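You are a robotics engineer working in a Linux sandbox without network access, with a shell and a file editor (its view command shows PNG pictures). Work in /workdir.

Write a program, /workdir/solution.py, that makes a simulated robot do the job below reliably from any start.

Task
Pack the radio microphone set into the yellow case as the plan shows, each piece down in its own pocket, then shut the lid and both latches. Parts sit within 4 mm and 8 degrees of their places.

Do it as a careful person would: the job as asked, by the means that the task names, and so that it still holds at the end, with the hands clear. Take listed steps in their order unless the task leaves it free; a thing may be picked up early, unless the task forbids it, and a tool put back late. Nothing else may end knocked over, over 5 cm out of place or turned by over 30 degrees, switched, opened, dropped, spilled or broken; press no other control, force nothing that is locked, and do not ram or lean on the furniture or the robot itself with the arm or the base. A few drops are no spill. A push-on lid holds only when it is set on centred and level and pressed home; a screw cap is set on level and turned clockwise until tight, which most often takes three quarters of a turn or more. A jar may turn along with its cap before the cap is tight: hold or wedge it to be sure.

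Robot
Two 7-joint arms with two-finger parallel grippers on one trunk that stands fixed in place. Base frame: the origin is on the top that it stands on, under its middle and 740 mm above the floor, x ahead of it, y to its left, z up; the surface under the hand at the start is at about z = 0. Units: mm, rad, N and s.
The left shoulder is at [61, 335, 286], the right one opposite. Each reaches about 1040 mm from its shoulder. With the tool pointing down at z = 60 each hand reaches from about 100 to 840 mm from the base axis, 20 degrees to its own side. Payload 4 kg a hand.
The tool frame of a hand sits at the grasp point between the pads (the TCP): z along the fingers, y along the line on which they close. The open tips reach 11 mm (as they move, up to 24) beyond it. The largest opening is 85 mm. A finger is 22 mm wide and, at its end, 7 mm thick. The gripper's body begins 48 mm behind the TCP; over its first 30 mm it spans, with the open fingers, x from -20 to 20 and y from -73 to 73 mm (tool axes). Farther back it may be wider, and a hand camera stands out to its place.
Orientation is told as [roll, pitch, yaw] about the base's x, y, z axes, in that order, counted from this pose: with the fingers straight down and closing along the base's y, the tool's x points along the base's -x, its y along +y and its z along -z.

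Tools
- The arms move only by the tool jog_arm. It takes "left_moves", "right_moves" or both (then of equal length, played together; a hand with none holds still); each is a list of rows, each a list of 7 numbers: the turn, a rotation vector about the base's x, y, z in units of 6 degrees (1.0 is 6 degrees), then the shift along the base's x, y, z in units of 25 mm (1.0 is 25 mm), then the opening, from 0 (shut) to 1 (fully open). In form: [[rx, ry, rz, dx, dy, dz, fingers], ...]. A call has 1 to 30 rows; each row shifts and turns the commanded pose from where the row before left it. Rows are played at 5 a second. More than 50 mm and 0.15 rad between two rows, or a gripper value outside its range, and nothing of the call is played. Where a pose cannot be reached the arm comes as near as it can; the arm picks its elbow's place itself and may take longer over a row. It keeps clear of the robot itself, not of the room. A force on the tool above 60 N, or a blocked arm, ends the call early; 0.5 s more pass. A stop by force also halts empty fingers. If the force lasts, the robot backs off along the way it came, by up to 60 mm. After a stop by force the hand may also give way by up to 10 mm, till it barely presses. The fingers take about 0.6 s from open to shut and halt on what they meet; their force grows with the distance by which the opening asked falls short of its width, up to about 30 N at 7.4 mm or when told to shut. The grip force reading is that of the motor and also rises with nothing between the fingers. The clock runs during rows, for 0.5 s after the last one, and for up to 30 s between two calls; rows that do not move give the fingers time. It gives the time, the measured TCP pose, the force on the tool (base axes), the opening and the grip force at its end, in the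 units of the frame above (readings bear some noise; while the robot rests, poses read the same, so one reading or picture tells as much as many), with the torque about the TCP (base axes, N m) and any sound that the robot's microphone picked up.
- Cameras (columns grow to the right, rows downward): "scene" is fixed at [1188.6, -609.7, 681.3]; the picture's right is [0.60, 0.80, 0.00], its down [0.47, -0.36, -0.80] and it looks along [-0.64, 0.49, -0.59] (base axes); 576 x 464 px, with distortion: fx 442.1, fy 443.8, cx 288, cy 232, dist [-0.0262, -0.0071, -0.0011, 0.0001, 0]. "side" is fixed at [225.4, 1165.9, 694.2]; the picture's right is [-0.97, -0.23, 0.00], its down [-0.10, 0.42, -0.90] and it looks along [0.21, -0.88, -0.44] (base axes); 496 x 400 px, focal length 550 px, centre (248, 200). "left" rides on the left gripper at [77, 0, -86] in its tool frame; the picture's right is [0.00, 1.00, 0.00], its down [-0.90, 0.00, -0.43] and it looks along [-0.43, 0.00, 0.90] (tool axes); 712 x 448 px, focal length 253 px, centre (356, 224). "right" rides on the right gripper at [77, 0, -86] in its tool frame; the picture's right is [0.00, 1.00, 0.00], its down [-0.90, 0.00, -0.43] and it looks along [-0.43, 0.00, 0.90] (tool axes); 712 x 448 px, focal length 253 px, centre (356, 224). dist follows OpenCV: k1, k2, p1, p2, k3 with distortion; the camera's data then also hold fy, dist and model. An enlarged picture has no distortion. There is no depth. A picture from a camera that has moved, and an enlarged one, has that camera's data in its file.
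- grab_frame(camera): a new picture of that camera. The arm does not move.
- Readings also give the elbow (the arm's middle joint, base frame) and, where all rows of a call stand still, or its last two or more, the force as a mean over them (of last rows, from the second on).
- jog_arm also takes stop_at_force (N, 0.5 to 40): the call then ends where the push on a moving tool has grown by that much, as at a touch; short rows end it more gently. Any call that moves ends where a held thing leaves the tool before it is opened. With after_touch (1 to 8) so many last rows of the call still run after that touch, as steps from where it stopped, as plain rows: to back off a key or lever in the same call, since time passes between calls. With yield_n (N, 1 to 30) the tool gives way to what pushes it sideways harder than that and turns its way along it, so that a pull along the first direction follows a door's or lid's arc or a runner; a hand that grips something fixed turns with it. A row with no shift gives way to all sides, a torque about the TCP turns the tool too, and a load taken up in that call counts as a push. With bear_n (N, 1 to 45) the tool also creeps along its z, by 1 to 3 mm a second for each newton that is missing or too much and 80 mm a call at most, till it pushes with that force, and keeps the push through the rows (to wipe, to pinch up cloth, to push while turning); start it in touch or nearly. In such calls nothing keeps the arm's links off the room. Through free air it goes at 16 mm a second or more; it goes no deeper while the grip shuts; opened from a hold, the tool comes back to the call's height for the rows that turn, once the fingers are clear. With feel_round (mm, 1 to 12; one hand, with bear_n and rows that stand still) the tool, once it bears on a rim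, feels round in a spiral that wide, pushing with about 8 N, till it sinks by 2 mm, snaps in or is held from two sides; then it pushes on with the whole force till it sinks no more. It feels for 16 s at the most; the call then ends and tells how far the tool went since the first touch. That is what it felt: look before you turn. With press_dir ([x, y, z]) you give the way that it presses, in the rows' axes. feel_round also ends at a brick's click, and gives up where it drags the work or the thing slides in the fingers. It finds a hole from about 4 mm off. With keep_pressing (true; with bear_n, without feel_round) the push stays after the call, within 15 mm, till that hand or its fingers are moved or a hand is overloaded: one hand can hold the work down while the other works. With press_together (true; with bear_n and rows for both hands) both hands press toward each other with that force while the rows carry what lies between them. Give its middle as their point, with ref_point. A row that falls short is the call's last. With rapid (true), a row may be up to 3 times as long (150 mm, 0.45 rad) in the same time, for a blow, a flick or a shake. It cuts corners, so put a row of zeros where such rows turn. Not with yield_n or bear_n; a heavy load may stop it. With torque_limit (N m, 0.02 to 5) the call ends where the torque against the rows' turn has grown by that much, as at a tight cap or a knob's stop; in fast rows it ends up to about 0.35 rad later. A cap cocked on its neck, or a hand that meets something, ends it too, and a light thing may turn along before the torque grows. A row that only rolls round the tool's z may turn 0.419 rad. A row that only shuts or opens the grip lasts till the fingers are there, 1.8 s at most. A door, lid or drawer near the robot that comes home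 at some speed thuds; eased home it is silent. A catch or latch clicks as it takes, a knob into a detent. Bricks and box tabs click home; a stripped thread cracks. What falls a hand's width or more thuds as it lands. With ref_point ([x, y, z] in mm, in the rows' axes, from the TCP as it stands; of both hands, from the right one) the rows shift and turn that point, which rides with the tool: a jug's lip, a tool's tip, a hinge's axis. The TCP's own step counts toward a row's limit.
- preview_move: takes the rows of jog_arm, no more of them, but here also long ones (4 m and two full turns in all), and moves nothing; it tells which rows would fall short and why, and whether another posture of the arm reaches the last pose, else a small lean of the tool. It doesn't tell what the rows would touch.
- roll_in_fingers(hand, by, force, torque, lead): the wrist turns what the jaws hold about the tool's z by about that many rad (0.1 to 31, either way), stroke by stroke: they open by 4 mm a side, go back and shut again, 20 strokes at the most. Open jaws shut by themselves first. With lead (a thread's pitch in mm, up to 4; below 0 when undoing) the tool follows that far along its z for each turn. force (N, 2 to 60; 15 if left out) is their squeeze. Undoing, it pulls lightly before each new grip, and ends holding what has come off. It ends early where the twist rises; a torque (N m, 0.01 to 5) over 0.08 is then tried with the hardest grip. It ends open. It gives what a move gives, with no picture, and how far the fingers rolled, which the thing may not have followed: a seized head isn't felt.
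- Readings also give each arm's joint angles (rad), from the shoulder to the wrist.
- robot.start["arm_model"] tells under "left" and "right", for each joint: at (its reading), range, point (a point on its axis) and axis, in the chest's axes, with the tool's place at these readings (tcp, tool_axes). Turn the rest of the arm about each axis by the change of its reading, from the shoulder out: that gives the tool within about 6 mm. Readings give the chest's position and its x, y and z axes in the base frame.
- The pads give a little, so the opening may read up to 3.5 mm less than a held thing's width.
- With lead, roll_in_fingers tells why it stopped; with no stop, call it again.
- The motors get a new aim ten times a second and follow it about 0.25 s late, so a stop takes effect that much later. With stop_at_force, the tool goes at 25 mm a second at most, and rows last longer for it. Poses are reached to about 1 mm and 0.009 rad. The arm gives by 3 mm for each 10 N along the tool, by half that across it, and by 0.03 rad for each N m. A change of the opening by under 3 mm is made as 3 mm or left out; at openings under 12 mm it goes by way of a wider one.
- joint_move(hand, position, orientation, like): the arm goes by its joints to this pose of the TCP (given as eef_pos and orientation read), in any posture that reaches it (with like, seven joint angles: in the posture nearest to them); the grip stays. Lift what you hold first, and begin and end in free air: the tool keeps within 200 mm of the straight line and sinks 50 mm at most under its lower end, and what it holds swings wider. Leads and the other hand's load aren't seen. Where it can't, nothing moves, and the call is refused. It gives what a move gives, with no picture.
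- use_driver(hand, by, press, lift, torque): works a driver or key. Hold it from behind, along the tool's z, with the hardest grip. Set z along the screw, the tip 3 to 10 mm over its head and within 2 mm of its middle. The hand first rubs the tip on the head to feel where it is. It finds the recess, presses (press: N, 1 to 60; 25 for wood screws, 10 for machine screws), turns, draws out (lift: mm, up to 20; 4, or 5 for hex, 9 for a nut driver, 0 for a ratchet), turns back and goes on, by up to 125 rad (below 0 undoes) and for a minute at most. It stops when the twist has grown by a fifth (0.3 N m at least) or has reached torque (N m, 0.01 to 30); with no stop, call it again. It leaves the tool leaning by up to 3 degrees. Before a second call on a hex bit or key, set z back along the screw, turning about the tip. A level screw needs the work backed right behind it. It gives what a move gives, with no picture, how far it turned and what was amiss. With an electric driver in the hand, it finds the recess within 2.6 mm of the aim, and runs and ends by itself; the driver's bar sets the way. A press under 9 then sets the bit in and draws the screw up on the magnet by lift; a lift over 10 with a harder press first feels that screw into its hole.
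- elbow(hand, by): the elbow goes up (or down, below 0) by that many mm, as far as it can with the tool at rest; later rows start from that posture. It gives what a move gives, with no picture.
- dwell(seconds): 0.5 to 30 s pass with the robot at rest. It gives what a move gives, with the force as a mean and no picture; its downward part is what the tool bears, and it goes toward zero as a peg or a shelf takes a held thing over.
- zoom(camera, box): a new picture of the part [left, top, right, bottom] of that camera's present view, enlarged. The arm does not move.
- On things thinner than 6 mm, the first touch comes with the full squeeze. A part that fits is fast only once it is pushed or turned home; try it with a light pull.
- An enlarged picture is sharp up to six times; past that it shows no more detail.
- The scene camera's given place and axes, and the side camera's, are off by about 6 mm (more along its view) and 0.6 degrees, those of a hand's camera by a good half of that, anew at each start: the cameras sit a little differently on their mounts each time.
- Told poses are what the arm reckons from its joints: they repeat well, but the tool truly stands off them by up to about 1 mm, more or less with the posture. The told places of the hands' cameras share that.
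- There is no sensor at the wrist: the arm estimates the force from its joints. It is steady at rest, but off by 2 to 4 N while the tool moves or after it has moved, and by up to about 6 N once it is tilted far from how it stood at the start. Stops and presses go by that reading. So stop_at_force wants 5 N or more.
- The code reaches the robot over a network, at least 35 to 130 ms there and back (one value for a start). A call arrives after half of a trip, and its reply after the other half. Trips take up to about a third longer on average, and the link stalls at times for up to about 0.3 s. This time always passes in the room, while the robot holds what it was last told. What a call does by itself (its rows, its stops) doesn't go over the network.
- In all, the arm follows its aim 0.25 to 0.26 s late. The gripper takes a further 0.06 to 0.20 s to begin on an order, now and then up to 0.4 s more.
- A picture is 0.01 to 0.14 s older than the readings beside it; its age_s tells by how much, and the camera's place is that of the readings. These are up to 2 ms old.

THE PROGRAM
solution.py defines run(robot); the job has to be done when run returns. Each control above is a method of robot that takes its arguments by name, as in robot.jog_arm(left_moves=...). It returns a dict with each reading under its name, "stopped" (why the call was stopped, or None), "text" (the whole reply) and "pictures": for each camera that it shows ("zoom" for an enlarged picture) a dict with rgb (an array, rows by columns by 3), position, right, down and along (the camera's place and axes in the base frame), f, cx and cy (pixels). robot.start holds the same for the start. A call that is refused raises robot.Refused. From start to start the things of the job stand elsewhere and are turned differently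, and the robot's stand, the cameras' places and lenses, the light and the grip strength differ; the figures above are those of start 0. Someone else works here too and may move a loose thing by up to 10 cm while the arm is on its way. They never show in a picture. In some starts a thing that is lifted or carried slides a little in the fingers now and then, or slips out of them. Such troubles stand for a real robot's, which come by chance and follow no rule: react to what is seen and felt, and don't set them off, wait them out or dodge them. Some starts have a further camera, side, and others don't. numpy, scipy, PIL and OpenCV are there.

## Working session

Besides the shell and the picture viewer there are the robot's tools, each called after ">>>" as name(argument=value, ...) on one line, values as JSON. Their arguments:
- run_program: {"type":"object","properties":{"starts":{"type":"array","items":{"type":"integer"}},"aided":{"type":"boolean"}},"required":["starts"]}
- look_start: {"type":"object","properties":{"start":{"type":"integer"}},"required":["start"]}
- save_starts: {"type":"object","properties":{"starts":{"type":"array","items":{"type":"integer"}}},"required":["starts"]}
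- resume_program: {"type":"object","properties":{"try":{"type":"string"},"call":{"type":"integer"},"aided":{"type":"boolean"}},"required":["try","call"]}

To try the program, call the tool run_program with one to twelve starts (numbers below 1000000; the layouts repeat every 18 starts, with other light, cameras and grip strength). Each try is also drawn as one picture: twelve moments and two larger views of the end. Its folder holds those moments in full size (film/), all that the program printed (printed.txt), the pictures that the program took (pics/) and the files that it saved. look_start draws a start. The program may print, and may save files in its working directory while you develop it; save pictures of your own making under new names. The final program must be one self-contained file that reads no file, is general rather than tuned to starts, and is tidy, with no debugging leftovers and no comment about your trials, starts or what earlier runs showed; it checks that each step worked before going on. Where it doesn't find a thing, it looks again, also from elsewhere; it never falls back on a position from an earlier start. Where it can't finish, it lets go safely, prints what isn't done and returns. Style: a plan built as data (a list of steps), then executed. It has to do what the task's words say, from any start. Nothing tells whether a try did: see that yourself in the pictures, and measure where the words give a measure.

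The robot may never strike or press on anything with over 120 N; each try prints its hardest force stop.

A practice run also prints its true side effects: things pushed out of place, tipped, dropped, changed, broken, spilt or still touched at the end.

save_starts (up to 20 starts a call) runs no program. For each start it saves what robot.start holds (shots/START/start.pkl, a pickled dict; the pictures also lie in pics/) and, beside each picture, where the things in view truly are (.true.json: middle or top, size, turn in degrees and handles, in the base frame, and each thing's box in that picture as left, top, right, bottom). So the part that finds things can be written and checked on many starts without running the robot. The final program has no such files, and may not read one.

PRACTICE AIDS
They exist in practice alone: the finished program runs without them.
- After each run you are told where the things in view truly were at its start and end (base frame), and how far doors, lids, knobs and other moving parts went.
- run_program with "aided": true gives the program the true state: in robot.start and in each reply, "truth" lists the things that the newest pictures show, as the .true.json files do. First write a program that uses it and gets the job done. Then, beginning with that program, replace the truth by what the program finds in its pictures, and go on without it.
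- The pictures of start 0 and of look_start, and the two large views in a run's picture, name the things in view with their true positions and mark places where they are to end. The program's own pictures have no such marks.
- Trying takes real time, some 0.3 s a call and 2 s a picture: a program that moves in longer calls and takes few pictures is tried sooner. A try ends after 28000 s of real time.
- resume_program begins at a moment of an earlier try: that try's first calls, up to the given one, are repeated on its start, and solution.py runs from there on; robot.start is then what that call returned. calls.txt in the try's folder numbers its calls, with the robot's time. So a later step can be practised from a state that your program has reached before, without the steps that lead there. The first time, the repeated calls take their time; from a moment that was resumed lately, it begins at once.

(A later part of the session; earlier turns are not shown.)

```bash
cd /workdir && cat src/e_pictures.py src/f_outlines.py
```

```text
# ---------------------------------------------------------------- pictures and edge fitting

HUES = {"red": (1, 13), "orange": (27, 9), "gold": (42, 12), "yellow": (51, 9), "green": (130, 32), "blue": (219, 20)}
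STRONG_EDGE = {"light": 0.22, "tint": 0.3}      # the step across an edge that counts in full


class Picture:
    """A picture with its camera; a hand's picture also knows where the fingers hide the view."""

    def __init__(self, shot, mount=None, tool=None, opening=None):
        self.rgb = shot["rgb"]
        self.told = Frame(shot["position"], np.c_[shot["right"], shot["down"], shot["along"]])
        self.mount, self.tool, self.opening = mount or Frame(), tool, opening
        self.focal = np.float32([shot["f"], shot.get("fy") or shot["f"]])
        self.centre = np.float32([shot["cx"] - 0.5, shot["cy"] - 0.5])
        self.distortion = shot.get("dist")
        self.size = np.array(self.rgb.shape[1::-1])
        self.cache = {}

    @property
    def camera(self):
        return self.told @ self.mount

    def pixels(self, seen):
        """Pixel positions of points in the camera's frame."""
        flat = np.clip(seen[..., :2] / np.maximum(seen[..., 2:], 1e-3), -20, 20)
        if self.distortion is not None:
            square = np.minimum((flat ** 2).sum(-1, keepdims=True), 2)
            flat = flat * (1 + self.distortion[0] * square + self.distortion[1] * square ** 2)
        return flat * self.focal + self.centre

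    def project(self, points):
        return self.pixels(self.camera.local(points))

    def on_level(self, pixels, height):
        """Where the rays through pixels meet a level plane."""
        camera = self.camera
        rays = np.c_[(np.atleast_2d(pixels) - self.centre) / self.focal, np.ones(len(np.atleast_2d(pixels)))] @ camera.axes.T
        return camera.origin + rays * (height - camera.origin[2]) / np.minimum(rays[:, 2:], -1e-3)

    def scale(self, point):
        """Pixels for each millimetre at a point."""
        return self.focal[0] / max(self.camera.local(point)[2], 20)

    def open_view(self):
        """1 where the picture shows the room, 0 at its border and where the hand is in the way."""
        if "open" not in self.cache:
            mask = np.zeros(self.rgb.shape[:2], np.uint8)
            mask[2:-2, 2:-2] = 1
            if self.tool is not None:
                spheres = hand_spheres(self.opening)
                seen = self.camera.local(self.tool(spheres[:, :3]))
                ring = np.array([(np.cos(a), np.sin(a), 0) for a in np.arange(10) * np.pi / 5])
                for centre, radius in zip(seen, spheres[:, 3] + 2.2):
                    if centre[2] > radius + 5:
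                        edge = centre + radius * ring @ rod("", (0, 0, 0), centre, 1).frame.axes.T
                        cv2.fillConvexPoly(mask, np.round(self.pixels(edge)).astype(np.int32), 0)
            self.cache["open"] = mask.astype(np.float32)
        return self.cache["open"]

    def colours(self):
        """The picture from 0 to 1, with the cast of the light taken out."""
        if "colours" not in self.cache:
            rgb = cv2.GaussianBlur(self.rgb.astype(np.float32) / 255, (0, 0), 0.7)
            some = rgb[::4, ::4].reshape(-1, 3)
            some = some[(some.max(1) > 0.18) & (some.max(1) < 0.97)]
            cast = np.ones(3, np.float32)
            for greyness in (0.6, 0.78):
                grey = some[(some / cast).min(1) > greyness * (some / cast).max(1)]
                if len(grey) > 300:
                    cast = np.median(grey / grey.mean(1, keepdims=True), axis=0)
            self.cache["colours"] = rgb / cast
        return self.cache["colours"]

    def channel(self, name):
        """The log of the brightness ("light"), or how strongly each pixel has one of HUES (0 to 1)."""
        if name not in self.cache:
            rgb = self.colours()
            if name == "light":
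                self.cache[name] = np.log(rgb.mean(2) + 0.05)
            else:
                if "hsv" not in self.cache:
                    self.cache["hsv"] = cv2.split(cv2.cvtColor(rgb, cv2.COLOR_RGB2HSV))
                hue, saturation, value = self.cache["hsv"]
                middle, spread = HUES[name]
                vivid = np.clip((saturation * value / (value + 0.04) - 0.12) / 0.45, 0, 1)
                self.cache[name] = vivid * np.exp(-0.5 * (((hue - middle + 180) % 360 - 180) / spread) ** 4)
        return self.cache[name]

    def slopes(self, name, blur):
        """A channel's gradient, scaled so that a strong edge gives 1 at any blur."""
        key = (name, round(blur, 1))
        if key not in self.cache:
            smooth = cv2.GaussianBlur(self.channel(name), (0, 0), blur)
            gain = np.float32(2.5 * np.hypot(blur, 1.1) / STRONG_EDGE.get(name, STRONG_EDGE["tint"]))
            self.cache[key] = np.dstack(np.gradient(smooth)[::-1]) * gain
        return self.cache[key]


def sample(image, pixels):
    """An image's values at pixel positions of any shape; 0 outside."""
    flat = pixels.reshape(-1, 2).astype(np.float32)
    padded = np.resize(flat, (len(flat) // 256 + 1, 256, 2))
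    values = cv2.remap(image, padded, None, cv2.INTER_LINEAR).reshape(-1, *image.shape[2:])
    return values[:len(flat)].reshape(*pixels.shape[:-1], *image.shape[2:])


# Points on an edge of a thing, the edge's direction, a direction to its outer side, the channel that shows it,
# and whether that channel is higher inside (1), lower inside (-1) or either (0).
Edge = namedtuple("Edge", "points along outward channel sense")
# A thing in a picture: edges(eye) lists its edges as seen from a point in its frame, and place(change) is its
# frame in the camera's after a change of the fitted values.
Sight = namedtuple("Sight", "picture edges place blockers")
Fit = namedtuple("Fit", "change support count")


def traced(picture, edges, frame, blockers):
    """Those points of edges that are in view, with their pixels and outward normals; frame is in the camera's."""
    for edge in edges:
        seen = frame(edge.points)
        pixels = picture.pixels(seen)
        normals = unit(picture.pixels(frame(edge.points + edge.along)) - pixels)[:, ::-1] * (1, -1)
        normals *= np.sign(((picture.pixels(frame(edge.points + edge.outward)) - pixels) * normals).sum(1, keepdims=True))
        shown = (seen[:, 2] > 15) & (sample(picture.open_view(), pixels) > 0.99)
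        if blockers is not None and shown.any():
            shown[shown] = ~blockers.hide(picture.camera.origin, picture.camera(seen[shown]))
        if shown.any():
            yield edge, edge.points[shown], pixels[shown], normals[shown]


def response(picture, edge, pixels, normals, blur):
    """How well the picture shows an edge at these pixels."""
    fall = -(sample(picture.slopes(edge.channel, blur), pixels) * normals).sum(-1)
    return fall * edge.sense if edge.sense else np.abs(fall)


def lattice(*axes):
    return np.array(list(itertools.product(*axes)), float)


def shift_scores(picture, edges, frame, shifts, step, blockers=None):
    """How well a thing's edges lie on the picture's after each of some shifts that are a step apart."""
    camera = picture.camera
    blur = np.clip(0.5 * step * picture.scale(frame.origin), 1, 8).round()
    total, count = np.zeros(len(shifts)), 0
    local = camera.inverse() @ frame
    for edge, points, _, normals in traced(picture, edges(frame.local(camera.origin)), local, blockers):
        pixels = picture.pixels(np.float32(local(points)) + np.float32(shifts @ camera.axes)[:, None])
        total += np.tanh(np.maximum(response(picture, edge, pixels, np.float32(normals), blur), 0)).sum(1)
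        count += len(points)
    return total / (count + 8)


def search(pictures, edges, frames, reach, step, blockers=None, rise=0.0):
    """(score, frame), best first, for the shift of each frame that best lays a thing's edges on those of the pictures."""
    level = np.arange(-reach, reach + 1e-6, step)
    shifts, found = lattice(level, level, np.arange(-rise, rise + 1e-6, step)), []
    for frame in frames:
        scores = np.mean([shift_scores(picture, edges, frame, shifts, step, blockers) for picture in pictures], axis=0)
        found.append((scores.max(), frame.shifted(shifts[np.argmax(scores)])))
    return sorted(found, key=lambda pair: -pair[0])


def locate(pictures, marks, around, reach, swing=np.pi, step=8.0):
    """(score, frame) of the level placement around a frame at which the pictures best show (hues, points, weight) marks."""
    margin = int(max(np.linalg.norm(points[:, :2], axis=1).max() for _, points, _ in marks) / step) + 1
    count = int(reach / step)
    axis = step * np.arange(-count - margin, count + margin + 1)
    x, y = np.meshgrid(axis + around.origin[0], axis + around.origin[1], indexing="ij")
    yaws = around.yaw + np.arange(-swing, swing, 0.05)
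    side = 2 * count + 1
    scores = np.zeros((len(yaws), side, side), np.float32)
    for hues, points, weight in marks:
        layers = [np.dstack([cv2.GaussianBlur(sum(map(p.channel, hues)), (0, 0), 1), np.ones_like(p.open_view())]) * p.open_view()[..., None]
                  for p in pictures]
        for height in np.unique(points[:, 2]):
            level = np.dstack([x, y, np.full_like(x, height)])
            total = sum(sample(layer, picture.project(level)) for picture, layer in zip(pictures, layers))
            plan = total[..., 0] / np.maximum(total[..., 1], 1) * weight / len(points)
            for score, yaw in zip(scores, yaws):
                for i, j, _ in np.round(points[points[:, 2] == height] @ turn(yaw=yaw).T / step).astype(int) + margin:
                    score += plan[i:i + side, j:j + side]
    k, i, j = np.unravel_index(np.argmax(scores), scores.shape)
    return scores[k, i, j], Frame.flat(x[i + margin, 0], y[0, j + margin], yaws[k])


def edge_offsets(picture, edge, pixels, normals, reach):
    """How far along its normal each point finds its edge, and how clearly."""
    steps = np.arange(-reach - 1.5, reach + 1.51, 0.5)
    line = pixels[:, None] + steps[:, None] * normals[:, None]
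    sideways = 1.5 * normals[:, None, ::-1] * (1, -1)
    strength = sum(response(picture, edge, line + side * sideways, normals[:, None], 0.7) for side in (-1, 0, 1)) / 3
    peaks = (strength >= np.roll(strength, 1, 1)) & (strength > np.roll(strength, -1, 1)) & (np.abs(steps) <= reach)
    merit = np.where(peaks, np.sqrt(np.maximum(strength, 0)) * np.exp(-0.5 * (steps / reach) ** 2), 0)
    best, rows = np.argmax(merit, axis=1), np.arange(len(pixels))
    clear = np.where(merit[rows, best] > 0, np.clip(strength[rows, best], 0, 1), 0)
    colours = sum(sample(picture.colours(), line + side * sideways) for side in (-1, 0, 1))
    strength = np.linalg.norm(np.gradient(colours, axis=1), axis=2)
    best = np.clip(np.argmax(strength * (np.abs(steps - steps[best, None]) <= 2), axis=1), 1, len(steps) - 2)
    before, peak, after = (strength[rows, best + i] for i in (-1, 0, 1))
    between_steps = np.clip(0.5 * (after - before) / np.maximum(2 * peak - before - after, 1e-6), -1, 1)
    return steps[best] + 0.5 * between_steps, clear


def fit(sights, spread, reaches=(3.0, 2.0, 1.2, 1.0)):
    """The change, with the given prior spread, that lays edges on their pictures; reaches are in mm."""
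    spread = np.array(spread, float)
    change, support, count = np.zeros(len(spread)), 0.0, 0
    for reach in reaches:
        slopes, offsets, weights, tolerances = [], [], [], []
        for picture, edges, place, blockers in sights:
            frame = place(change)
            nudged = [place(change + 1e-3 * step) for step in np.diag(spread)]
            for edge, points, pixels, normals in traced(picture, edges(frame.inverse().origin), frame, blockers):
                scale = picture.focal[0] / np.median(frame(points)[:, 2])
                width = max(reach * scale, 2.5)
                offset, clear = edge_offsets(picture, edge, pixels, normals, width)
                slopes.append(np.array([((picture.pixels(other(points)) - pixels) * normals).sum(1) * 1e3 for other in nudged]).T)
                offsets.append(offset)
                weights.append(np.where(clear > 0.2, clear, 0))
                tolerances.append(np.full(len(points), max(0.3 * width, 0.9)))
        if not slopes:
            return Fit(change, 0.0, 0)
        slopes, offsets, weights, tolerances = map(np.concatenate, (slopes, offsets, weights, tolerances))
        trust = min(1.0, 40 * len(sights) / len(offsets))
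        step = np.zeros(len(spread))
        for _ in range(6):
            left = (offsets - slopes @ step) / tolerances
            weighted = slopes * (trust * weights / tolerances ** 2 / (1 + left ** 2) ** 1.5)[:, None]
            step = np.linalg.solve(weighted.T @ slopes + np.eye(len(spread)), weighted.T @ offsets - change / spread)
        change = change + step * spread
        count = len(offsets)
        support = np.mean((weights > 0) & (np.abs(offsets - slopes @ step) < 2 * tolerances))
    return Fit(change, support, count)


def nudge(change):
    """A small motion from three shifts and a rotation vector."""
    return Frame(change[:3], spin(change[3:]))


def refine(picture, edges, frame, spread, blockers=None, **options):
    """A thing's frame fitted to one picture, and the fit; spread is about its own axes (shifts, then turns)."""
    local = picture.camera.inverse() @ frame
    found = fit([Sight(picture, edges, lambda change: local @ nudge(change), blockers)], np.maximum(spread, 1e-6), **options)
    return frame @ nudge(found.change), found
# ---------------------------------------------------------------- how the things look

def loop_edge(corners, channel, sense, spacing=3.0, trim=1.2):
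    """Points along a closed convex loop, clear of the corners of its longer sides."""
    corners = np.array(corners, float)
    points, along = [], []
    for a, b in zip(corners, np.roll(corners, -1, axis=0)):
        length = np.linalg.norm(b - a)
        if length > 1:
            count = max(int((length - 2 * trim) / spacing), 1)
            points.append(a + np.outer(trim + (np.arange(count) + 0.5) / count * (length - 2 * trim), (b - a) / length))
            along.append(np.tile((b - a) / length, (count, 1)))
    points = np.concatenate(points)
    return Edge(points, np.concatenate(along), unit(points - corners.mean(0)), channel, sense)


def only(edge, keep, **changes):
    return edge._replace(points=edge.points[keep], along=edge.along[keep], outward=edge.outward[keep], **changes)


def silhouette(vertices, eye, channel, sense, spacing=3.0):
    """The outline of a convex body."""
    seen = rod("", eye, vertices.mean(0), 1).frame.axes.T @ (vertices - eye).T
    hull = cv2.convexHull((1000 * seen[:2] / np.maximum(seen[2], 1)).T.astype(np.float32).copy(), returnPoints=False)
    return loop_edge(vertices[hull.ravel()], channel, sense, spacing)


def bevelled(half, bevel):
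    return np.array([np.multiply(signs, half - bevel * (np.arange(3) != axis))
                     for signs in itertools.product((-1, 1), repeat=3) for axis in range(3)])


def lathed(profile):
    """Vertices of a body of revolution from (z, radius) pairs."""
    return np.concatenate([circle(0, 0, z, radius) for z, radius in profile])


WINDSHIELD_SHAPE = lathed([(-30, 18.9), (-27, 21), (11, 21), (21.8, 18), (28.3, 10.6), (30, 0.5)])
TIN_SHAPE = lathed([(-26, 20.5), (18, 21), (26, 21)])
MIC_BODY = lathed([(-82.3, MIC_RADIUS), (49, MIC_RADIUS)])[:, [2, 0, 1]]
MIC_TAIL = lathed([(-101, MIC_RADIUS), (-82.3, MIC_RADIUS)])[:, [2, 0, 1]]
MIC_HEAD = lathed([(61, 20), (84, 20), (93.5, 17), (99.5, 10), (101, 0.5)])[:, [2, 0, 1]]
MIC_RING = np.concatenate([circle(0, 0, x, 24, 6) for x in (49, 61)])[:, [2, 0, 1]]


def mic_edges(kind, eye):
    body = silhouette(MIC_BODY, eye, kind.tint, 1)
    clear = ~Solids([rod("", (49, 0, 0), (61, 0, 0), 21)]).hide(eye, body.points, spare=0.5)
    edges = [only(body, clear & (np.abs(body.along[:, 0]) > 0.9))]
    for x, side in ((-82.3, -1), (49, 1)):
        rim = loop_edge(circle(0, 0, x, MIC_RADIUS)[:, [2, 0, 1]], kind.tint, 1)
        facing = (unit(eye - rim.points) * rim.outward).sum(1) > 0.25
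        if side < 0 or eye[0] < 47:
            edges.append(only(rim._replace(outward=np.tile([side, 0.0, 0.0], (len(rim.points), 1))), facing))
    if eye[0] > 51:
        ring = loop_edge(MIC_RING[:6], kind.tint, -1, spacing=2.0)
        reach = (ring.points - eye) * ((ring.points[:, 2:] - 12) / (eye[2] - ring.points[:, 2:])) + ring.points
        edges.append(only(ring, (ring.points[:, 2] > 12) & (np.abs(reach[:, 1]) < 9)))
    ring, tail, head = (silhouette(shape, eye, "light", sense, 2.0) for shape, sense in ((MIC_RING, -1), (MIC_TAIL, -1), (MIC_HEAD, 0)))
    return edges + [only(ring, np.abs(ring.points[:, 1]) > 19), only(tail, tail.points[:, 0] < -85), only(head, head.points[:, 0] > 86)]


def piece_edges(kind):
    """A function that lists a piece's edges as seen from a point in its frame."""
    half = np.array(kind.size) / 2

    def edges(eye):
        if kind.form == "mic":
            return mic_edges(kind, eye)
        if kind is WINDSHIELD:
            return [silhouette(WINDSHIELD_SHAPE, eye, kind.tint, 1)]
        if kind is TIN:
            body = silhouette(TIN_SHAPE, eye, kind.tint, 1)
            out = [only(body, body.points[:, 2] < 14), loop_edge(circle(0, 0, half[2], 21), "light", 0)]
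        elif kind.tint == "pale":
            out = [silhouette(bevelled(half, kind.bevel), eye, "light", 0)]
        else:
            out = [silhouette(bevelled(half, kind.bevel), eye, kind.tint, 1)]
        if unit(eye - half * UP)[2] > 0.3:
            if kind.label:
                label = oblong(0, 0, half[2] + 0.2, *kind.label)
                out.append(loop_edge(label, *((kind.tint, -1) if kind.tint in HUES and kind is not TIN else ("light", 1))))
            if kind is RECEIVER:
                out += [loop_edge(circle(x, 0, half[2] + 0.5, 6, 14), "gold", 1) for x in (-54, 54)]
        return out

    return edges


def pocket_rims(pocket):
    """The upper edge of a pocket, in the case frame."""
    kind, frame = pocket.kinds[0], Frame.flat(pocket.x, pocket.y, pocket.yaw, FOAM_TOP)
    if kind.form == "round":
        return [loop_edge(frame(circle(0, 0, 0, kind.size[0] / 2 + 1.5, 32)), "light", 0)]
    if kind.form == "box":
        return [loop_edge(frame(oblong(0, 0, 0, kind.size[0] + 3, kind.size[1] + 3)), "light", 0, 4.0, 2.5)]
    rims = [loop_edge(frame(oblong(x, 0, 0, length, width)), "light", 0, 5.0, 2.5) for x, length, width in ((-27, 152, 33), (76, 54, 51))]
    return [only(rim, np.abs(frame.local(rim.points)[:, 0] - 49) > 1) for rim in rims]


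def joined(edges):
    return Edge(*(np.concatenate([edge[i] for edge in edges]) for i in range(3)), edges[0].channel, edges[0].sense)


def steepness(edge, eye):
    """Above 0 where the inner face of a wall that hangs from an edge shows."""
    inward = np.cross(edge.along, UP)
    inward *= -np.sign((inward * edge.outward).sum(1, keepdims=True))
    return ((eye - edge.points) * inward).sum(1) / np.maximum(eye[2] - edge.points[:, 2], 1)


def open_case_edges(empty):
    """A function that lists the edges of the open case's tray with these pockets empty."""
    rims = joined([rim for pocket in empty for rim in pocket_rims(pocket)]) if empty else None
    foot = loop_edge(oblong(0, 0, FOAM_TOP, 314.6, 234.8), "yellow", -1, 5.0, 6)
    crown = loop_edge(oblong(0, 0, RIM - 1, 317, 236.5), "yellow", -1, 5.0, 6)

    def edges(eye):
        out = [only(foot, steepness(foot, eye) > 0.03), only(crown, steepness(crown, eye) < -0.03)]
        if rims:
            slope = steepness(rims, eye)
            out += [only(rims, slope > 0.12, sense=-1), only(rims, slope < -0.02, sense=1)]
        return out

    return edges


def shut_case_edges(eye):
    """The outline of the shut case, but for its front and back, where latches, tab and hinges stand out."""
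    outline = silhouette(bevelled(np.array([165, 125, 55.0]), 3.0) + 55 * UP, eye, "yellow", 1, 6.0)
    x, y, _ = np.abs(outline.points.T)
    return [only(outline, (y < 115) | (x > 135) | (outline.points[:, 2] > 100) & (x > 40))]


def case_marks():
    """The open case: a yellow rim on tray and lid, and none inside them or round the tray."""
    def ring(length, width, z):
        return loop_edge(oblong(0, 0, z, length, width), None, 0, 30.0).points

    lid = lid_frame(LID_OPEN)
    crest = lid([(x, -250, z) for x in np.linspace(-150, 150, 7) for z in (6, 40)])
    return [(["yellow"], ring(323, 243, RIM), 1.0), (["yellow"], crest.round(), 0.3),
            (["yellow"], ring(275, 195, RIM), -0.7), (["yellow"], ring(375, 295, 0), -0.3)]


def patch(pocket):
    """Points on the plan's drawing of a piece, clear of its print."""
    length, width = (120, 26) if pocket.kinds[0].form == "mic" else np.multiply(pocket.kinds[0].size[:2], 0.85)
    points = [(x * length / 2 - 22 * (pocket.kinds[0].form == "mic"), y * 0.8 * width / 2, 0) for x in (-0.7, 0, 0.7) for y in (-1, 1)]
    return on_sheet(Frame.flat(pocket.x, pocket.y, pocket.yaw)(points))


def board_marks():
    """The plan: coloured patches on a dark ground."""
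    def patches(tint):
        return np.concatenate([patch(pocket) for pocket in POCKETS if pocket.kinds[0].tint in tint]).round()

    ground = on_sheet([(x, y, 0) for x in np.linspace(-135, 135, 7) for y in (-57, 0, 44)]).round()
    return [(["red", "blue"], patches(("red", "blue")), 0.5), (["orange"], patches(("orange",)), 0.3),
            (["green"], patches(("green",)), 0.2), (list(HUES), ground, -0.5)]


def sheet_edges(_):
    """The plan's yellow frame and coloured bars."""
    return [loop_edge(on_sheet(oblong(0, 0, 0, 314, 234)), "yellow", -1, 10.0, 10),
            *(loop_edge(on_sheet(circle(pocket.x, pocket.y, 0, 21.5, 16)), "orange", 1) for pocket in POCKETS if WINDSHIELD in pocket.kinds)]
```

```bash
cd /workdir && cat src/g_finding.py src/h_hand.py
```

```text
# ---------------------------------------------------------------- finding things in pictures

Match = namedtuple("Match", "score frame shown")
GOOD, SURE, LIKELY = 0.65, 0.5, 0.35    # scores of a match that is exact, that is believed, and that is worth a closer look
LEGIBLE = 0.45                          # the score of a print that is believed


def hints(picture, tint):
    """Points over the table at which the picture shows a patch of this tint that could be a piece."""
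    light = picture.channel("light")
    if tint == "pale":
        width = int(80 * picture.scale(picture.on_level(picture.centre, 35)[0])) | 1
        raised = cv2.morphologyEx(light, cv2.MORPH_TOPHAT, np.ones((width, width), np.uint8))
        grey = picture.colours().min(2) > 0.7 * picture.colours().max(2)
        masks = [grey & (raised > level) for level in (0.9, 0.6, 0.4, 0.27, 0.17)]
    else:
        masks = [picture.channel(tint) > 0.35]
    points = []
    for mask in masks:
        mask = cv2.morphologyEx((mask * picture.open_view()).astype(np.uint8), cv2.MORPH_CLOSE, np.ones((3, 3), np.uint8))
        count, labels, stats, centres = cv2.connectedComponentsWithStats(mask)
        for index in range(1, count):
            point = picture.on_level(centres[index], 55 if tint == "pale" else 30)[0]
            scale, (width, height, area) = picture.scale(point), stats[index, 2:]
            if area < max(130 * scale ** 2, 14, 0.2 * width * height) or max(width, height) > 220 * scale:
                continue
            if tint == "pale":
                gap = cv2.distanceTransform((labels != index).astype(np.uint8), cv2.DIST_L2, 3)
                if np.median(light[gap == 0]) - np.percentile(light[(gap > 2) & (gap < 4 + 18 * scale)], 88) < 0.1:
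                    continue
            if unit(picture.camera.origin - point)[2] > 0.45 and all(np.linalg.norm(point - other) > 14 for other in points):
                points.append(point)
    return points


def judge(picture, edges, frame, blockers):
    """How well the picture shows a thing at a frame, and what share of its edges is in view."""
    listed = edges(frame.local(picture.camera.origin))
    count = sum(len(points) for _, points, _, _ in traced(picture, listed, picture.camera.inverse() @ frame, blockers))
    return Match(search(picture, edges, [frame], 0, 1.0, blockers)[0][0], frame, count / sum(len(edge.points) for edge in listed))


def settle(picture, kind, frame, blockers, spread=(4, 4, 0, 0, 0, 0.12)):
    """A piece's frame fitted to the picture; spread is along and about the base's axes."""
    edges, camera = piece_edges(kind), picture.camera.inverse()

    def moved(change):
        return Frame(frame.origin + change[:3], spin(change[3:]) @ frame.axes)

    found = moved(fit([Sight(picture, edges, lambda change: camera @ moved(change), blockers)], np.maximum(spread, 1e-6)).change)
    return judge(picture, edges, found, blockers)


def match(picture, kind, near, reach, blockers, fallen=False):
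    """The best match for a piece of this kind that stands on the table near a point, or that lies there."""
    span = 360 if fallen or kind.form == "mic" else 180 if kind.text else 1
    yaws = np.radians(np.arange(0, span, min(12.0, 800 / kind.size[0])))
    ways = [frame for frame, turns in rests(kind) if bool(turns) == fallen and frame.axes[2, :2].sum() < 0.5]
    frames = [Frame.flat(*near[:2], yaw) @ frame for frame in ways for yaw in yaws]
    step = max(3.0, reach / 6, 2 / picture.scale(near))
    found = search(picture, piece_edges(kind), frames, reach, step, blockers)[:4 + 4 * fallen] if frames else []
    return max((settle(picture, kind, frame, blockers) for _, frame in found), key=lambda m: m.score, default=Match(0.0, None, 0.0))


def ink(image):
    """The print in a picture of a label, cropped and at a standard size, with mean 0 and norm 1."""
    rows, columns = (np.flatnonzero(np.sort(image, axis=axis).take(-2, axis=axis) > 0.45 * image.max()) for axis in (1, 0))
    if min(len(rows), len(columns)) < 4:
        return np.zeros((16, 64))
    image = cv2.resize(image[rows[0]:rows[-1] + 1, columns[0]:columns[-1] + 1], (64, 16), interpolation=cv2.INTER_AREA)
    image = cv2.GaussianBlur(image, (0, 0), 1.3)
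    return (image - image.mean()) / max(np.linalg.norm(image - image.mean()), 1e-6)


def read_label(picture, kind, frame):
    """How well a piece's print matches as the frame stands, and turned half round."""
    length, width = np.subtract(kind.label or (58, 20), 2.5)
    x, y = np.meshgrid(np.arange(-length / 2, length / 2, 0.25), np.arange(width / 2, -width / 2, -0.25))
    face = sample(picture.colours(), picture.project(frame(np.dstack([x, y, np.full_like(x, kind.size[2] / 2)])))).max(2)
    seen = ink(np.maximum(np.percentile(face, 75) - face, 0))
    sheet = Image.new("L", (400, 80))
    ImageDraw.Draw(sheet).text((10, 5), kind.text, 255, ImageFont.load_default(48), stroke_width=1)
    printed = ink(np.asarray(sheet, np.float32))
    return (seen * printed).sum(), (seen[::-1, ::-1] * printed).sum()


def top_of(picture, kind, frame):
    """The frame of a fallen piece, with its ends swapped where the print, or the lack of it, tells so."""
    if not kind.text:
        return frame
    swap = Frame(axes=turn(roll=np.pi))
    facing = frame if frame.local(picture.camera.origin)[2] > 0 else frame @ swap
    spins = np.radians(range(0, 180, 10) if kind.form == "round" else [0])
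    legible = max(max(read_label(picture, kind, facing @ Frame.flat(0, 0, angle))) for angle in spins) > LEGIBLE
    return facing if legible else facing @ swap


def see_held(picture, kind, held):
    """How a piece lies in the fingers, as a match in the tool's frame; it may have slid between the pads."""
    edges, camera = piece_edges(kind), picture.camera.inverse()
    soft = kind is WINDSHIELD
    tool = picture.tool @ Frame(axes=np.diag([1, min(picture.opening / kind.size[1], 1) if soft else 1, 1]))

    def fitted(start):
        sight = Sight(picture, edges, lambda change: camera @ tool @ nudge(change) @ start, None)
        frame = nudge(fit([sight], (3, 0.8, 2, 0.008, 0.008 if soft else 0.03, 0.008)).change) @ start
        return judge(picture, edges, tool @ frame, None)._replace(frame=frame)

    def merit(option):
        turned = Rotation.from_matrix(option.frame.axes @ held.axes.T).magnitude()
        return option.score - 0.004 * np.linalg.norm(option.frame.origin - held.origin) - (0.6 if soft else 0.2) * turned

    found = fitted(held)
    if found.score > GOOD:
        return found
    slid = [Frame((x, 0, z), turn(pitch=pitch)) @ held for pitch in np.radians(np.arange(-40, 41, 5))
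            for x in range(-15, 16, 5) for z in range(-5, 26, 5)]
    rough = [Match(search(picture, edges, [tool @ frame], 0, 4.0)[0][0], frame, 1.0) for frame in slid]
    return max([found] + [fitted(option.frame) for option in sorted(rough, key=merit)[-5:]], key=merit)


def calibrate(case, pictures):
    """The case's frame, each camera's true seat and the fit, from each hand's pictures of the empty case."""
    edges = open_case_edges(POCKETS)
    spread, sights = [8, 8, 0.03] + [3, 3, 4, 0.005, 0.005, 0.005] * len(pictures), []

    def sight(picture, mount, stray):
        def place(change):
            camera = picture.told.shifted(change[stray:stray + 3]) @ nudge(change[mount:mount + 6])
            return camera.inverse() @ case @ Frame.flat(*change[:3])
        return Sight(picture, edges, place, None)

    for index, own in enumerate(pictures):
        for picture in own:
            sights.append(sight(picture, 3 + 6 * index, len(spread)))
            spread += [0.5, 0.5, 0.5]
    found = fit(sights, spread, (10, 7, 5, 3, 2, 1.2, 1))
    mounts = [nudge(found.change[3 + 6 * index:9 + 6 * index]) for index in range(len(pictures))]
    return case @ Frame.flat(*found.change[:3]), mounts, found
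# ---------------------------------------------------------------- the hands

ROW_SHIFT, ROW_TURN, MOST_ROWS = 46.0, 0.14, 30
TOUCH = 8.0     # the growth of force that counts as a touch


class Setback(Exception):
    """Something did not go as it should; the step can be tried anew."""


def attempt(name, action, *arguments):
    """Whether an action went through; tells of the setback if not."""
    try:
        action(*arguments)
    except Setback as setback:
        print(f"{name}: {setback}")
        return False
    return True


def eased(a, b, stride):
    """Poses from a to b, one for each row, that start and end slowly."""
    turned = Rotation.from_euler("xyz", [a[3:], (a[3:] + b[3:]) / 2])
    swing = max(np.linalg.norm(b[3:] - a[3:]), 2 * (turned[1] * turned[0].inv()).magnitude())
    count = int(np.ceil(max(1.5 * np.linalg.norm(b[:3] - a[:3]) / stride, 1.7 * swing / ROW_TURN, 1)))
    share = np.arange(1, count + 1) / count
    return a + np.outer(share ** 2 * (3 - 2 * share), b - a)


class Hand:
    """One arm with its gripper and camera; aim is the commanded pose, pose the measured one."""

    def __init__(self, robot, side):
        self.robot, self.side = robot, side
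        self.arm = Arm(side, robot.start)
        self.aim = np.zeros(6)
        self.read(robot.start)
        self.aim, self.grip, self.mount = self.pose, FULL_OPENING, Frame()
        self.load = self.grasp = self.held = None   # the piece in the fingers, how it was taken, and its frame in the tool's
        self.first_picture = self.picture(robot.start["pictures"][side])
        self.lens = self.tool.inverse() @ self.first_picture.told
        self.field = cv2.erode(self.first_picture.open_view(), np.ones((31, 31), np.uint8))
        self.park = np.r_[self.arm.shoulder + (200, 270 * np.sign(self.arm.shoulder[1]), 100), 0, 0, 0]
        self.park[5] = wrap(self.arm.bearing(self.park) + np.pi)
        self.parked = self.arm.solids(self.arm.posture(self.park), FULL_OPENING)

    @property
    def idle(self):
        return np.linalg.norm(self.aim[:3] - self.park[:3]) < 15

    def read(self, reply):
        side = self.side
        self.tool = Frame.of_tool(np.r_[reply[f"{side}_eef_pos"], reply[f"{side}_orientation"]])
        self.pose = self.tool.tool_pose(self.aim[5])
        self.joints = np.array(reply[f"{side}_joint angles"])
        self.opening = reply[f"{side}_opening"]
        self.force = np.array(reply[f"{side}_contact_force"])
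        self.stopped, self.heard = reply.get("stopped"), str(reply.get("heard"))

    def moves(self, poses):
        """The rows that lead from the aim through poses."""
        path = np.r_[self.aim[None], poses]
        turns = Rotation.from_euler("xyz", path[:, 3:])
        rows = np.c_[(turns[1:] * turns[:-1].inv()).as_rotvec() / np.radians(6), np.diff(path[:, :3], axis=0) / 25,
                     np.full(len(poses), self.grip / FULL_OPENING)]
        return {f"{self.side}_moves": rows.tolist()}

    def can(self, poses):
        """Whether the robot itself sees no hindrance along legs through poses; True if the way is too long to ask about."""
        try:
            return "fall short" not in self.robot.preview_move(**self.moves(between([self.aim, *poses], 1000, 0.7)[1:]))["text"]
        except self.robot.Refused:
            return True

    def play(self, poses, **options):
        """Runs one row for each pose; False if the robot stopped on the way."""
        for first in range(0, len(poses), MOST_ROWS):
            part = np.array(poses[first:first + MOST_ROWS])
            reply = self.robot.jog_arm(**self.moves(part), **options)
            self.aim = part[-1]
            self.read(reply)
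            if self.stopped:
                self.aim = self.pose
                return False
        return True

    def near(self, pose):
        """The pose with the yaw that lies nearest to the hand's."""
        return np.r_[pose[:5], self.aim[5] + wrap(pose[5] - self.aim[5])]

    def off(self, pose):
        """How far the tool stands from a pose, counting a turn as it shows 100 mm away."""
        return np.linalg.norm((self.pose - pose) * (1, 1, 1, 100, 100, 100))

    def rest(self):
        """Lets the arm come to rest."""
        self.read(self.robot.dwell(seconds=0.5))

    def go(self, *poses, stride=ROW_SHIFT):
        """Moves through free air along straight legs, and comes to rest."""
        legs = [eased(a, b, stride) for a, b in zip((self.aim, *poses), poses) if np.abs(b - a).max() > 1e-6]
        if legs and not self.play(np.concatenate(legs)):
            raise Setback(f"the {self.side} hand was stopped ({self.stopped})")
        self.rest()
        short, self.aim = self.off(self.aim), self.pose
        if short > 5:
            raise Setback(f"the {self.side} hand fell short")

    def back_off(self, pose):
        """Moves away from what the hand touched; its aim may have sunk under the load, and the parting may stop it."""
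        for _ in range(3):
            self.play(eased(self.aim, pose, 25))
            self.rest()
            self.aim = self.pose
            if self.off(pose) < 5:
                return
        raise Setback(f"the {self.side} hand cannot back off")

    def feel(self, pose, stride=5.0):
        """Moves slowly toward a pose till the hand touches something; gives how far short it ended."""
        if self.play(between([self.aim, pose], stride)[1:], stop_at_force=TOUCH):
            self.rest()
        return np.linalg.norm(self.pose[:3] - pose[:3])

    def bear(self, force, **options):
        """Pushes down on what the hand touches."""
        self.play([self.aim] * 5, bear_n=force, press_dir=[0, 0, -1], **options)
        self.aim = self.pose

    def fingers(self, opening):
        self.grip = float(np.clip(opening, 0, FULL_OPENING))
        self.play([self.aim])
        self.rest()

    def jump(self, pose):
        """Goes to a pose by the joints, into the posture with the elbow on top; False if it cannot."""
        like = self.arm.posture(pose)
        try:
            reply = self.robot.joint_move(hand=self.side, position=pose[:3].tolist(), orientation=wrap(pose[3:]).tolist(),
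                                          like=like.tolist())
        except self.robot.Refused:
            return False
        self.aim = pose
        self.read(reply)
        self.aim = self.pose
        return self.off(pose) < 10 and np.abs(self.joints - like).max() < 0.8

    def eye(self, pose):
        return Frame.of_tool(pose) @ self.lens @ self.mount

    def picture(self, shot):
        return Picture(shot, self.mount, self.tool, self.opening)

    def look(self, centre=None, radius=0.0):
        """A new picture; given a ball, one that is enlarged to show it."""
        wide = self.first_picture
        if centre is not None:
            corners = np.array(list(itertools.product((-1, 1), repeat=3))) * (radius, radius, 0.4 * radius)
            pixels = wide.pixels(self.eye(self.pose).local(centre) + corners)
            half = wide.size / 2 * np.clip((np.ptp(pixels, axis=0) / wide.size).max(), 1 / 6, 1)
            if half[0] < 0.4 * wide.size[0]:
                middle = np.clip((pixels.min(0) + pixels.max(0)) / 2, half, wide.size - half)
                box = np.r_[middle - half, middle + half].tolist()
                return self.picture(self.robot.zoom(camera=self.side, box=box)["pictures"]["zoom"])
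        return self.picture(self.robot.grab_frame(camera=self.side)["pictures"][self.side])

    def shares(self, pose, points, facing, near, blockers):
        """How well (0 to 1) the camera shows each point from a pose; it shows best from within near."""
        eye = self.eye(pose)
        seen = eye.local(points)
        shares = (seen[:, 2] > 60) * sample(self.field, self.first_picture.pixels(seen))
        shares *= np.clip(near / np.linalg.norm(seen, axis=1), 0, 1) ** 2 * np.clip((unit(eye.origin - points) @ facing - 0.5) / 0.3, 0, 1)
        shares[shares > 0] *= ~blockers.hide(eye.origin, points[shares > 0])
        return shares
```

```bash
cd /workdir && cat src/i_workplace.py
```

```text
# ---------------------------------------------------------------- getting about and looking round

SAFE_HEIGHT = 400.0     # above the open lid and the plan
SEARCH_RADIUS = 720.0   # how far from the case pieces are looked for
FALL_REACH = 250.0      # how far from where it was last seen a piece may lie fallen


class Workplace:
    """The two hands and what they have seen. One hand works while the other is parked."""

    def __init__(self, robot):
        self.robot = robot
        self.hands = [Hand(robot, side) for side in ("left", "right")]
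        self.scene = Scene()
        self.wanted = {pocket: pocket.kinds[0] for pocket in POCKETS}
        self.spots = []     # places on the table where pieces have stood
        self.lost = []      # where pieces were last seen that are now missing
        self.dice = np.random.default_rng(1)

    def other(self, hand):
        return self.hands[hand is self.hands[0]]

    def solids(self, hand, without=None):
        other = self.other(hand)
        return self.scene.solids(without) + other.arm.solids(other.joints, other.opening)

    def blockers(self, hand, without=None):
        """What can hide something from a hand's camera."""
        return Solids(self.solids(hand, without) + hand.arm.solids(hand.joints, hand.opening)[:3])

    def travel(self, hand, goal):
        """Takes a hand, with what it holds, to a pose by a clear route."""
        load = hand.load
        spheres = load_spheres(load, hand.held, hand.opening) if load else hand_spheres(max(hand.opening, hand.grip))
        route = Space(hand.arm, self.solids(hand, load)).route(hand.joints, hand.aim, goal, spheres, loaded=bool(load))
        if route is None:
            raise Setback(f"the {hand.side} hand has no clear way")
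        hand.go(*route.poses, stride=34.0 if load else ROW_SHIFT)

    def park(self, hand):
        if not hand.idle:
            self.travel(hand, hand.park)
        if np.abs(hand.joints - hand.arm.posture(hand.park)).max() > 0.4:
            hand.jump(hand.park)

    def visit(self, points, worth, heights, near, hands=None, facing=UP, suits=lambda pose: True):
        """Takes a hand to where it best sees these points; gives the hand and how well it sees each."""
        options = []
        for hand in hands or self.hands:
            solids = self.scene.solids() + self.other(hand).parked
            space, blockers = Space(hand.arm, solids), Solids([*solids, hand.arm.base])
            count = 700
            aims = points[self.dice.choice(len(points), count, p=worth / worth.sum())]
            height = self.dice.uniform(*heights, count)
            poses = np.c_[aims[:, :2] + facing[:2] * height[:, None] + self.dice.normal(0, 0.4, (count, 2)) * height[:, None], height,
                          np.zeros(count), self.dice.uniform(-0.45, 0.5, count), self.dice.uniform(-np.pi, np.pi, count)]
            links, stretch = space.arm_gaps(poses)
            poses = poses[(links > 25) & (stretch > 260) & (stretch < 700) & np.array([suits(pose) for pose in poses])][:130]
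            for pose in poses[space.gaps(poses, hand_spheres(FULL_OPENING)) > 35] if len(poses) else []:
                shares = hand.shares(pose, points, facing, near, blockers)
                gain = shares @ worth / (1 + np.linalg.norm(pose[:3] - hand.aim[:3]) / 3000)
                options.append((gain, hand, pose, shares, space))
        for gain, hand, pose, shares, space in sorted(options, key=lambda option: -option[0])[:15]:
            route = gain > 0 and space.route(hand.joints, hand.aim, pose, hand_spheres(FULL_OPENING), detours=25)
            if route:
                self.park(self.other(hand))
                hand.grip = FULL_OPENING
                hand.go(*route.poses)
                return hand, shares
        raise Setback("no hand gets a view of the place")

    def empty_pockets(self):
        return [pocket for pocket in POCKETS if all(piece.pocket is not pocket for piece in self.scene.pieces)]

    def packed(self):
        return [piece for piece in self.scene.pieces if piece.pocket]

    def loose(self):
        return [piece for piece in self.scene.pieces if not piece.pocket]

    def missing(self):
        """The kinds of piece that are neither packed nor seen on the table."""
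        kinds = list(THE_SET)
        for piece in self.scene.pieces:
            kinds.remove(piece.kind)
        return kinds

    def lose(self, piece):
        """Forgets where a piece is, so that it is looked for anew."""
        self.scene.pieces.remove(piece)
        self.lost.append(piece.frame.origin)

    def raise_hands(self):
        for hand in self.hands:
            if hand.idle:
                continue
            reach = hand.aim[:2] - hand.arm.shoulder[:2]
            high = np.r_[hand.arm.shoulder[:2] + reach * min(1, 440 / np.linalg.norm(reach)), SAFE_HEIGHT + 50, hand.aim[3:]]
            for goal in (np.r_[hand.aim[:2], max(hand.aim[2], SAFE_HEIGHT - 20), hand.aim[3:]], high):
                hand.play(eased(hand.aim, goal, ROW_SHIFT))
                hand.aim = hand.pose
            if hand.pose[2] < SAFE_HEIGHT - 30 or not hand.jump(shifted(hand.park, 60 * UP)):
                raise Setback(f"the {hand.side} arm cannot take up its working posture")
            hand.go(np.r_[hand.park[:5], hand.aim[5]])

    def see_case(self, hand, picture, reach):
        """Fits the open case to a picture; False if it does not show within that reach of where it was."""
        case = self.scene.case
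        frame, found = refine(picture, open_case_edges(self.empty_pockets()), case.frame, (reach / 2, reach / 2, 0.7, 0.003, 0.003, reach / 300),
                              self.blockers(hand), reaches=np.geomspace(reach, 1, 4))
        self.last_fit = found
        if found.support < 0.5 - 4 / max(found.count, 1):
            return False
        case.frame = Frame.flat(*frame.origin[:2], frame.yaw)
        return True

    def hunt_case(self, hand, picture, reach, swing):
        """Finds the open case in a picture though it has been shifted and turned; False if it does not show."""
        case = self.scene.case
        before = case.frame
        case.frame = locate([picture], case_marks(), before, reach, swing)[1]
        frames = [case.frame @ Frame.flat(0, 0, yaw) for yaw in np.radians(np.arange(-4, 4.1, 1))]
        case.frame = search(picture, open_case_edges(self.empty_pockets()), frames, 15, 3, self.blockers(hand))[0][1]
        if self.see_case(hand, picture, 6):
            return True
        case.frame = before
        return False

    def find_case(self):
        """Finds the case and the plan roughly from all cameras, then the case from above."""
        pictures = [hand.first_picture for hand in self.hands]
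        pictures += [Picture(shot) for name, shot in self.robot.start["pictures"].items() if name not in ("left", "right")]
        pictures += [hand.look() for hand in self.hands]
        self.scene.case = Case(locate(pictures, case_marks(), Frame((400, 0, 0)), 800)[1])
        self.scene.board = locate(pictures, board_marks(), Frame((400, 0, 0)), 900)[1]
        points = self.scene.case.frame([(pocket.x, pocket.y, FOAM_TOP) for pocket in POCKETS])
        hand, _ = self.visit(points, np.ones(len(points)), (SAFE_HEIGHT - 15, SAFE_HEIGHT + 30), 450)
        if not self.hunt_case(hand, hand.look(), 250, np.pi):
            raise Setback("the case is not in sight")

    def calibrate_cameras(self):
        """Finds how each hand's camera truly sits, from views of the empty case."""
        case = self.scene.case
        points = case.frame([(pocket.x, pocket.y, FOAM_TOP) for pocket in POCKETS])
        pictures = {}
        for hand in sorted(self.hands, key=lambda hand: np.linalg.norm(hand.aim[:3] - case.frame.origin)):
            yaws = []
            for heights in ((250, 330), (150, 200), (150, 200)):
                self.visit(points, np.ones(len(points)), heights, 260, [hand],
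                           suits=lambda pose: all(abs(wrap(pose[5] - yaw)) > 1.2 for yaw in yaws))
                yaws.append(hand.aim[5])
                pictures.setdefault(hand, []).append(hand.look(points.mean(0), 170))
        frame, mounts, found = calibrate(case.frame, list(pictures.values()))
        if found.support < 0.45:
            self.find_case()
            raise Setback("the views of the case do not agree")
        case.frame = frame
        for hand, mount in zip(pictures, mounts):
            hand.mount = mount

    def read_plan(self):
        """Reads from the plan which of two like pieces goes where."""
        pairs = [pocket for pocket in POCKETS if len(pocket.kinds) > 1]
        sheet = sheet_frame(self.scene.board)
        points = self.scene.board(np.concatenate([patch(pocket) for pocket in POCKETS]))
        hand, _ = self.visit(points + 6 * sheet.axes[:, 2], np.ones(len(points)), (250, SAFE_HEIGHT), 500, facing=sheet.axes[:, 2])
        picture = hand.look(points.mean(0), 250)
        score, board = locate([picture], board_marks(), self.scene.board, 200)
        board, found = refine(picture, sheet_edges, board, (6, 6, 0, 0, 0, 0.04), reaches=(8, 5, 3))
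        if score < 0.3 or found.support < 0.35:
            raise Setback("the plan is not in sight")
        self.scene.board = board
        for pocket in pairs:
            pixels = picture.project(board(patch(pocket)))
            self.wanted[pocket] = max(pocket.kinds, key=lambda kind: sample(picture.channel(kind.tint), pixels).mean())
        if len({self.wanted[pocket] for pocket in pairs}) < len(pairs):
            raise Setback("the plan cannot be read")

    def notice(self, hand, picture):
        """Takes a closer look at whatever in a picture could be a missing piece, and keeps what is one."""
        for tint in ("red", "blue", "green", "orange", "gold", "pale"):
            for point in hints(picture, tint):
                kinds = {kind for kind in self.missing() if kind.tint == tint or kind is TIN and tint == "pale"}
                blockers = self.blockers(hand)
                if not kinds or np.linalg.norm(point - self.scene.case.frame.origin) > SEARCH_RADIUS:
                    continue
                if blockers.clearance(point[None, None], 0)[0] < 6 or blockers.hide(picture.camera.origin, point[None])[0]:
                    continue
                for fallen in (False, True) if any(np.linalg.norm((point - last)[:2]) < FALL_REACH for last in self.lost) else (False,):
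                    guesses = [(match(picture, kind, point, 30 if kind.size[0] > 100 else 20, blockers, fallen), kind) for kind in kinds]
                    if any(self.identify(hand, kind, guess.frame) for guess, kind in sorted(guesses, key=lambda pair: -pair[0].score)
                           if guess.score > LIKELY + 0.1 * (tint == "pale") and guess.shown > 0.75):
                        break

    def identify(self, hand, kind, guess):
        """Keeps a piece if an enlarged picture shows it where it is guessed to be; its print tells which way round it is."""
        picture, blockers = hand.look(guess.origin, max(kind.size) / 2 + 25), self.blockers(hand)
        standing = match(picture, kind, guess.origin, 12, blockers)
        lying = match(picture, kind, guess.origin, 20, blockers, fallen=True) if self.lost else Match(0.0, None, 0.0)
        ahead, back = read_label(picture, kind, standing.frame) if kind.text else (standing.score - lying.score + 0.5, 0)
        if standing.score > SURE and standing.shown > 0.75 and max(ahead, back) > LEGIBLE:
            frame = standing.frame @ Frame.flat(0, 0, np.pi * (back > ahead))
            self.spots += [frame.origin * (1, 1, 0)] * (not self.lost)
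        elif lying.score > GOOD and lying.shown > 0.75:
            frame = top_of(picture, kind, lying.frame)
        else:
            return False
        self.scene.pieces.append(Piece(kind, frame))
        return True

    def sweep(self, around, reach, heights, views):
        """Looks over a part of the table, from where it shows most that is not yet seen, till no piece is missing."""
        steps = np.linspace(-reach, reach, 31)
        cells = np.array([(around[0] + x, around[1] + y, 40) for x in steps for y in steps if np.hypot(x, y) < reach])
        unseen = np.exp(-2 * (np.linalg.norm((cells - around)[:, :2], axis=1) / reach) ** 2)
        for _ in range(views):
            if not self.missing():
                return
            gaps = Solids(self.scene.solids()[1:]).clearance(cells[:, None], 0, far=500)
            hand, shares = self.visit(cells, unseen * (gaps > 15) * np.exp(-(gaps / 200) ** 2) + 1e-9, heights, heights[1] + 30)
            self.notice(hand, hand.look())
            unseen = unseen * (1 - 0.9 * shares)

    def survey(self):
        """Looks for the missing pieces: first where they were last seen, then all over the table."""
        for last in self.lost[::-1]:
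            self.sweep(last, FALL_REACH, (200, 300), 2)
        self.sweep(self.scene.case.frame.origin, SEARCH_RADIUS, (230, SAFE_HEIGHT), 8)
        if self.missing():
            raise Setback("not found: " + ", ".join(kind.name for kind in self.missing()))
        self.lost = []

    def review(self, hand, picture):
        """Follows the loose pieces that a picture shows; False if one is not where it was thought to be."""
        steady = True
        for piece in self.loose():
            blockers = self.blockers(hand, piece)
            distance = np.linalg.norm(piece.frame.origin - picture.camera.origin)
            if distance > 330 or judge(picture, piece_edges(piece.kind), piece.frame, blockers).shown < 0.55:
                continue
            start = search(picture, piece_edges(piece.kind), [piece.frame], 9, 3, blockers)[0][1]
            found = settle(picture, piece.kind, start, blockers)
            if found.score > SURE:
                steady &= np.linalg.norm(found.frame.origin - piece.frame.origin) < 8
                piece.frame = found.frame
            elif found.shown > 0.8:
                self.lose(piece)
                steady = False
        if not steady:
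            self.notice(hand, picture)
        return steady
```

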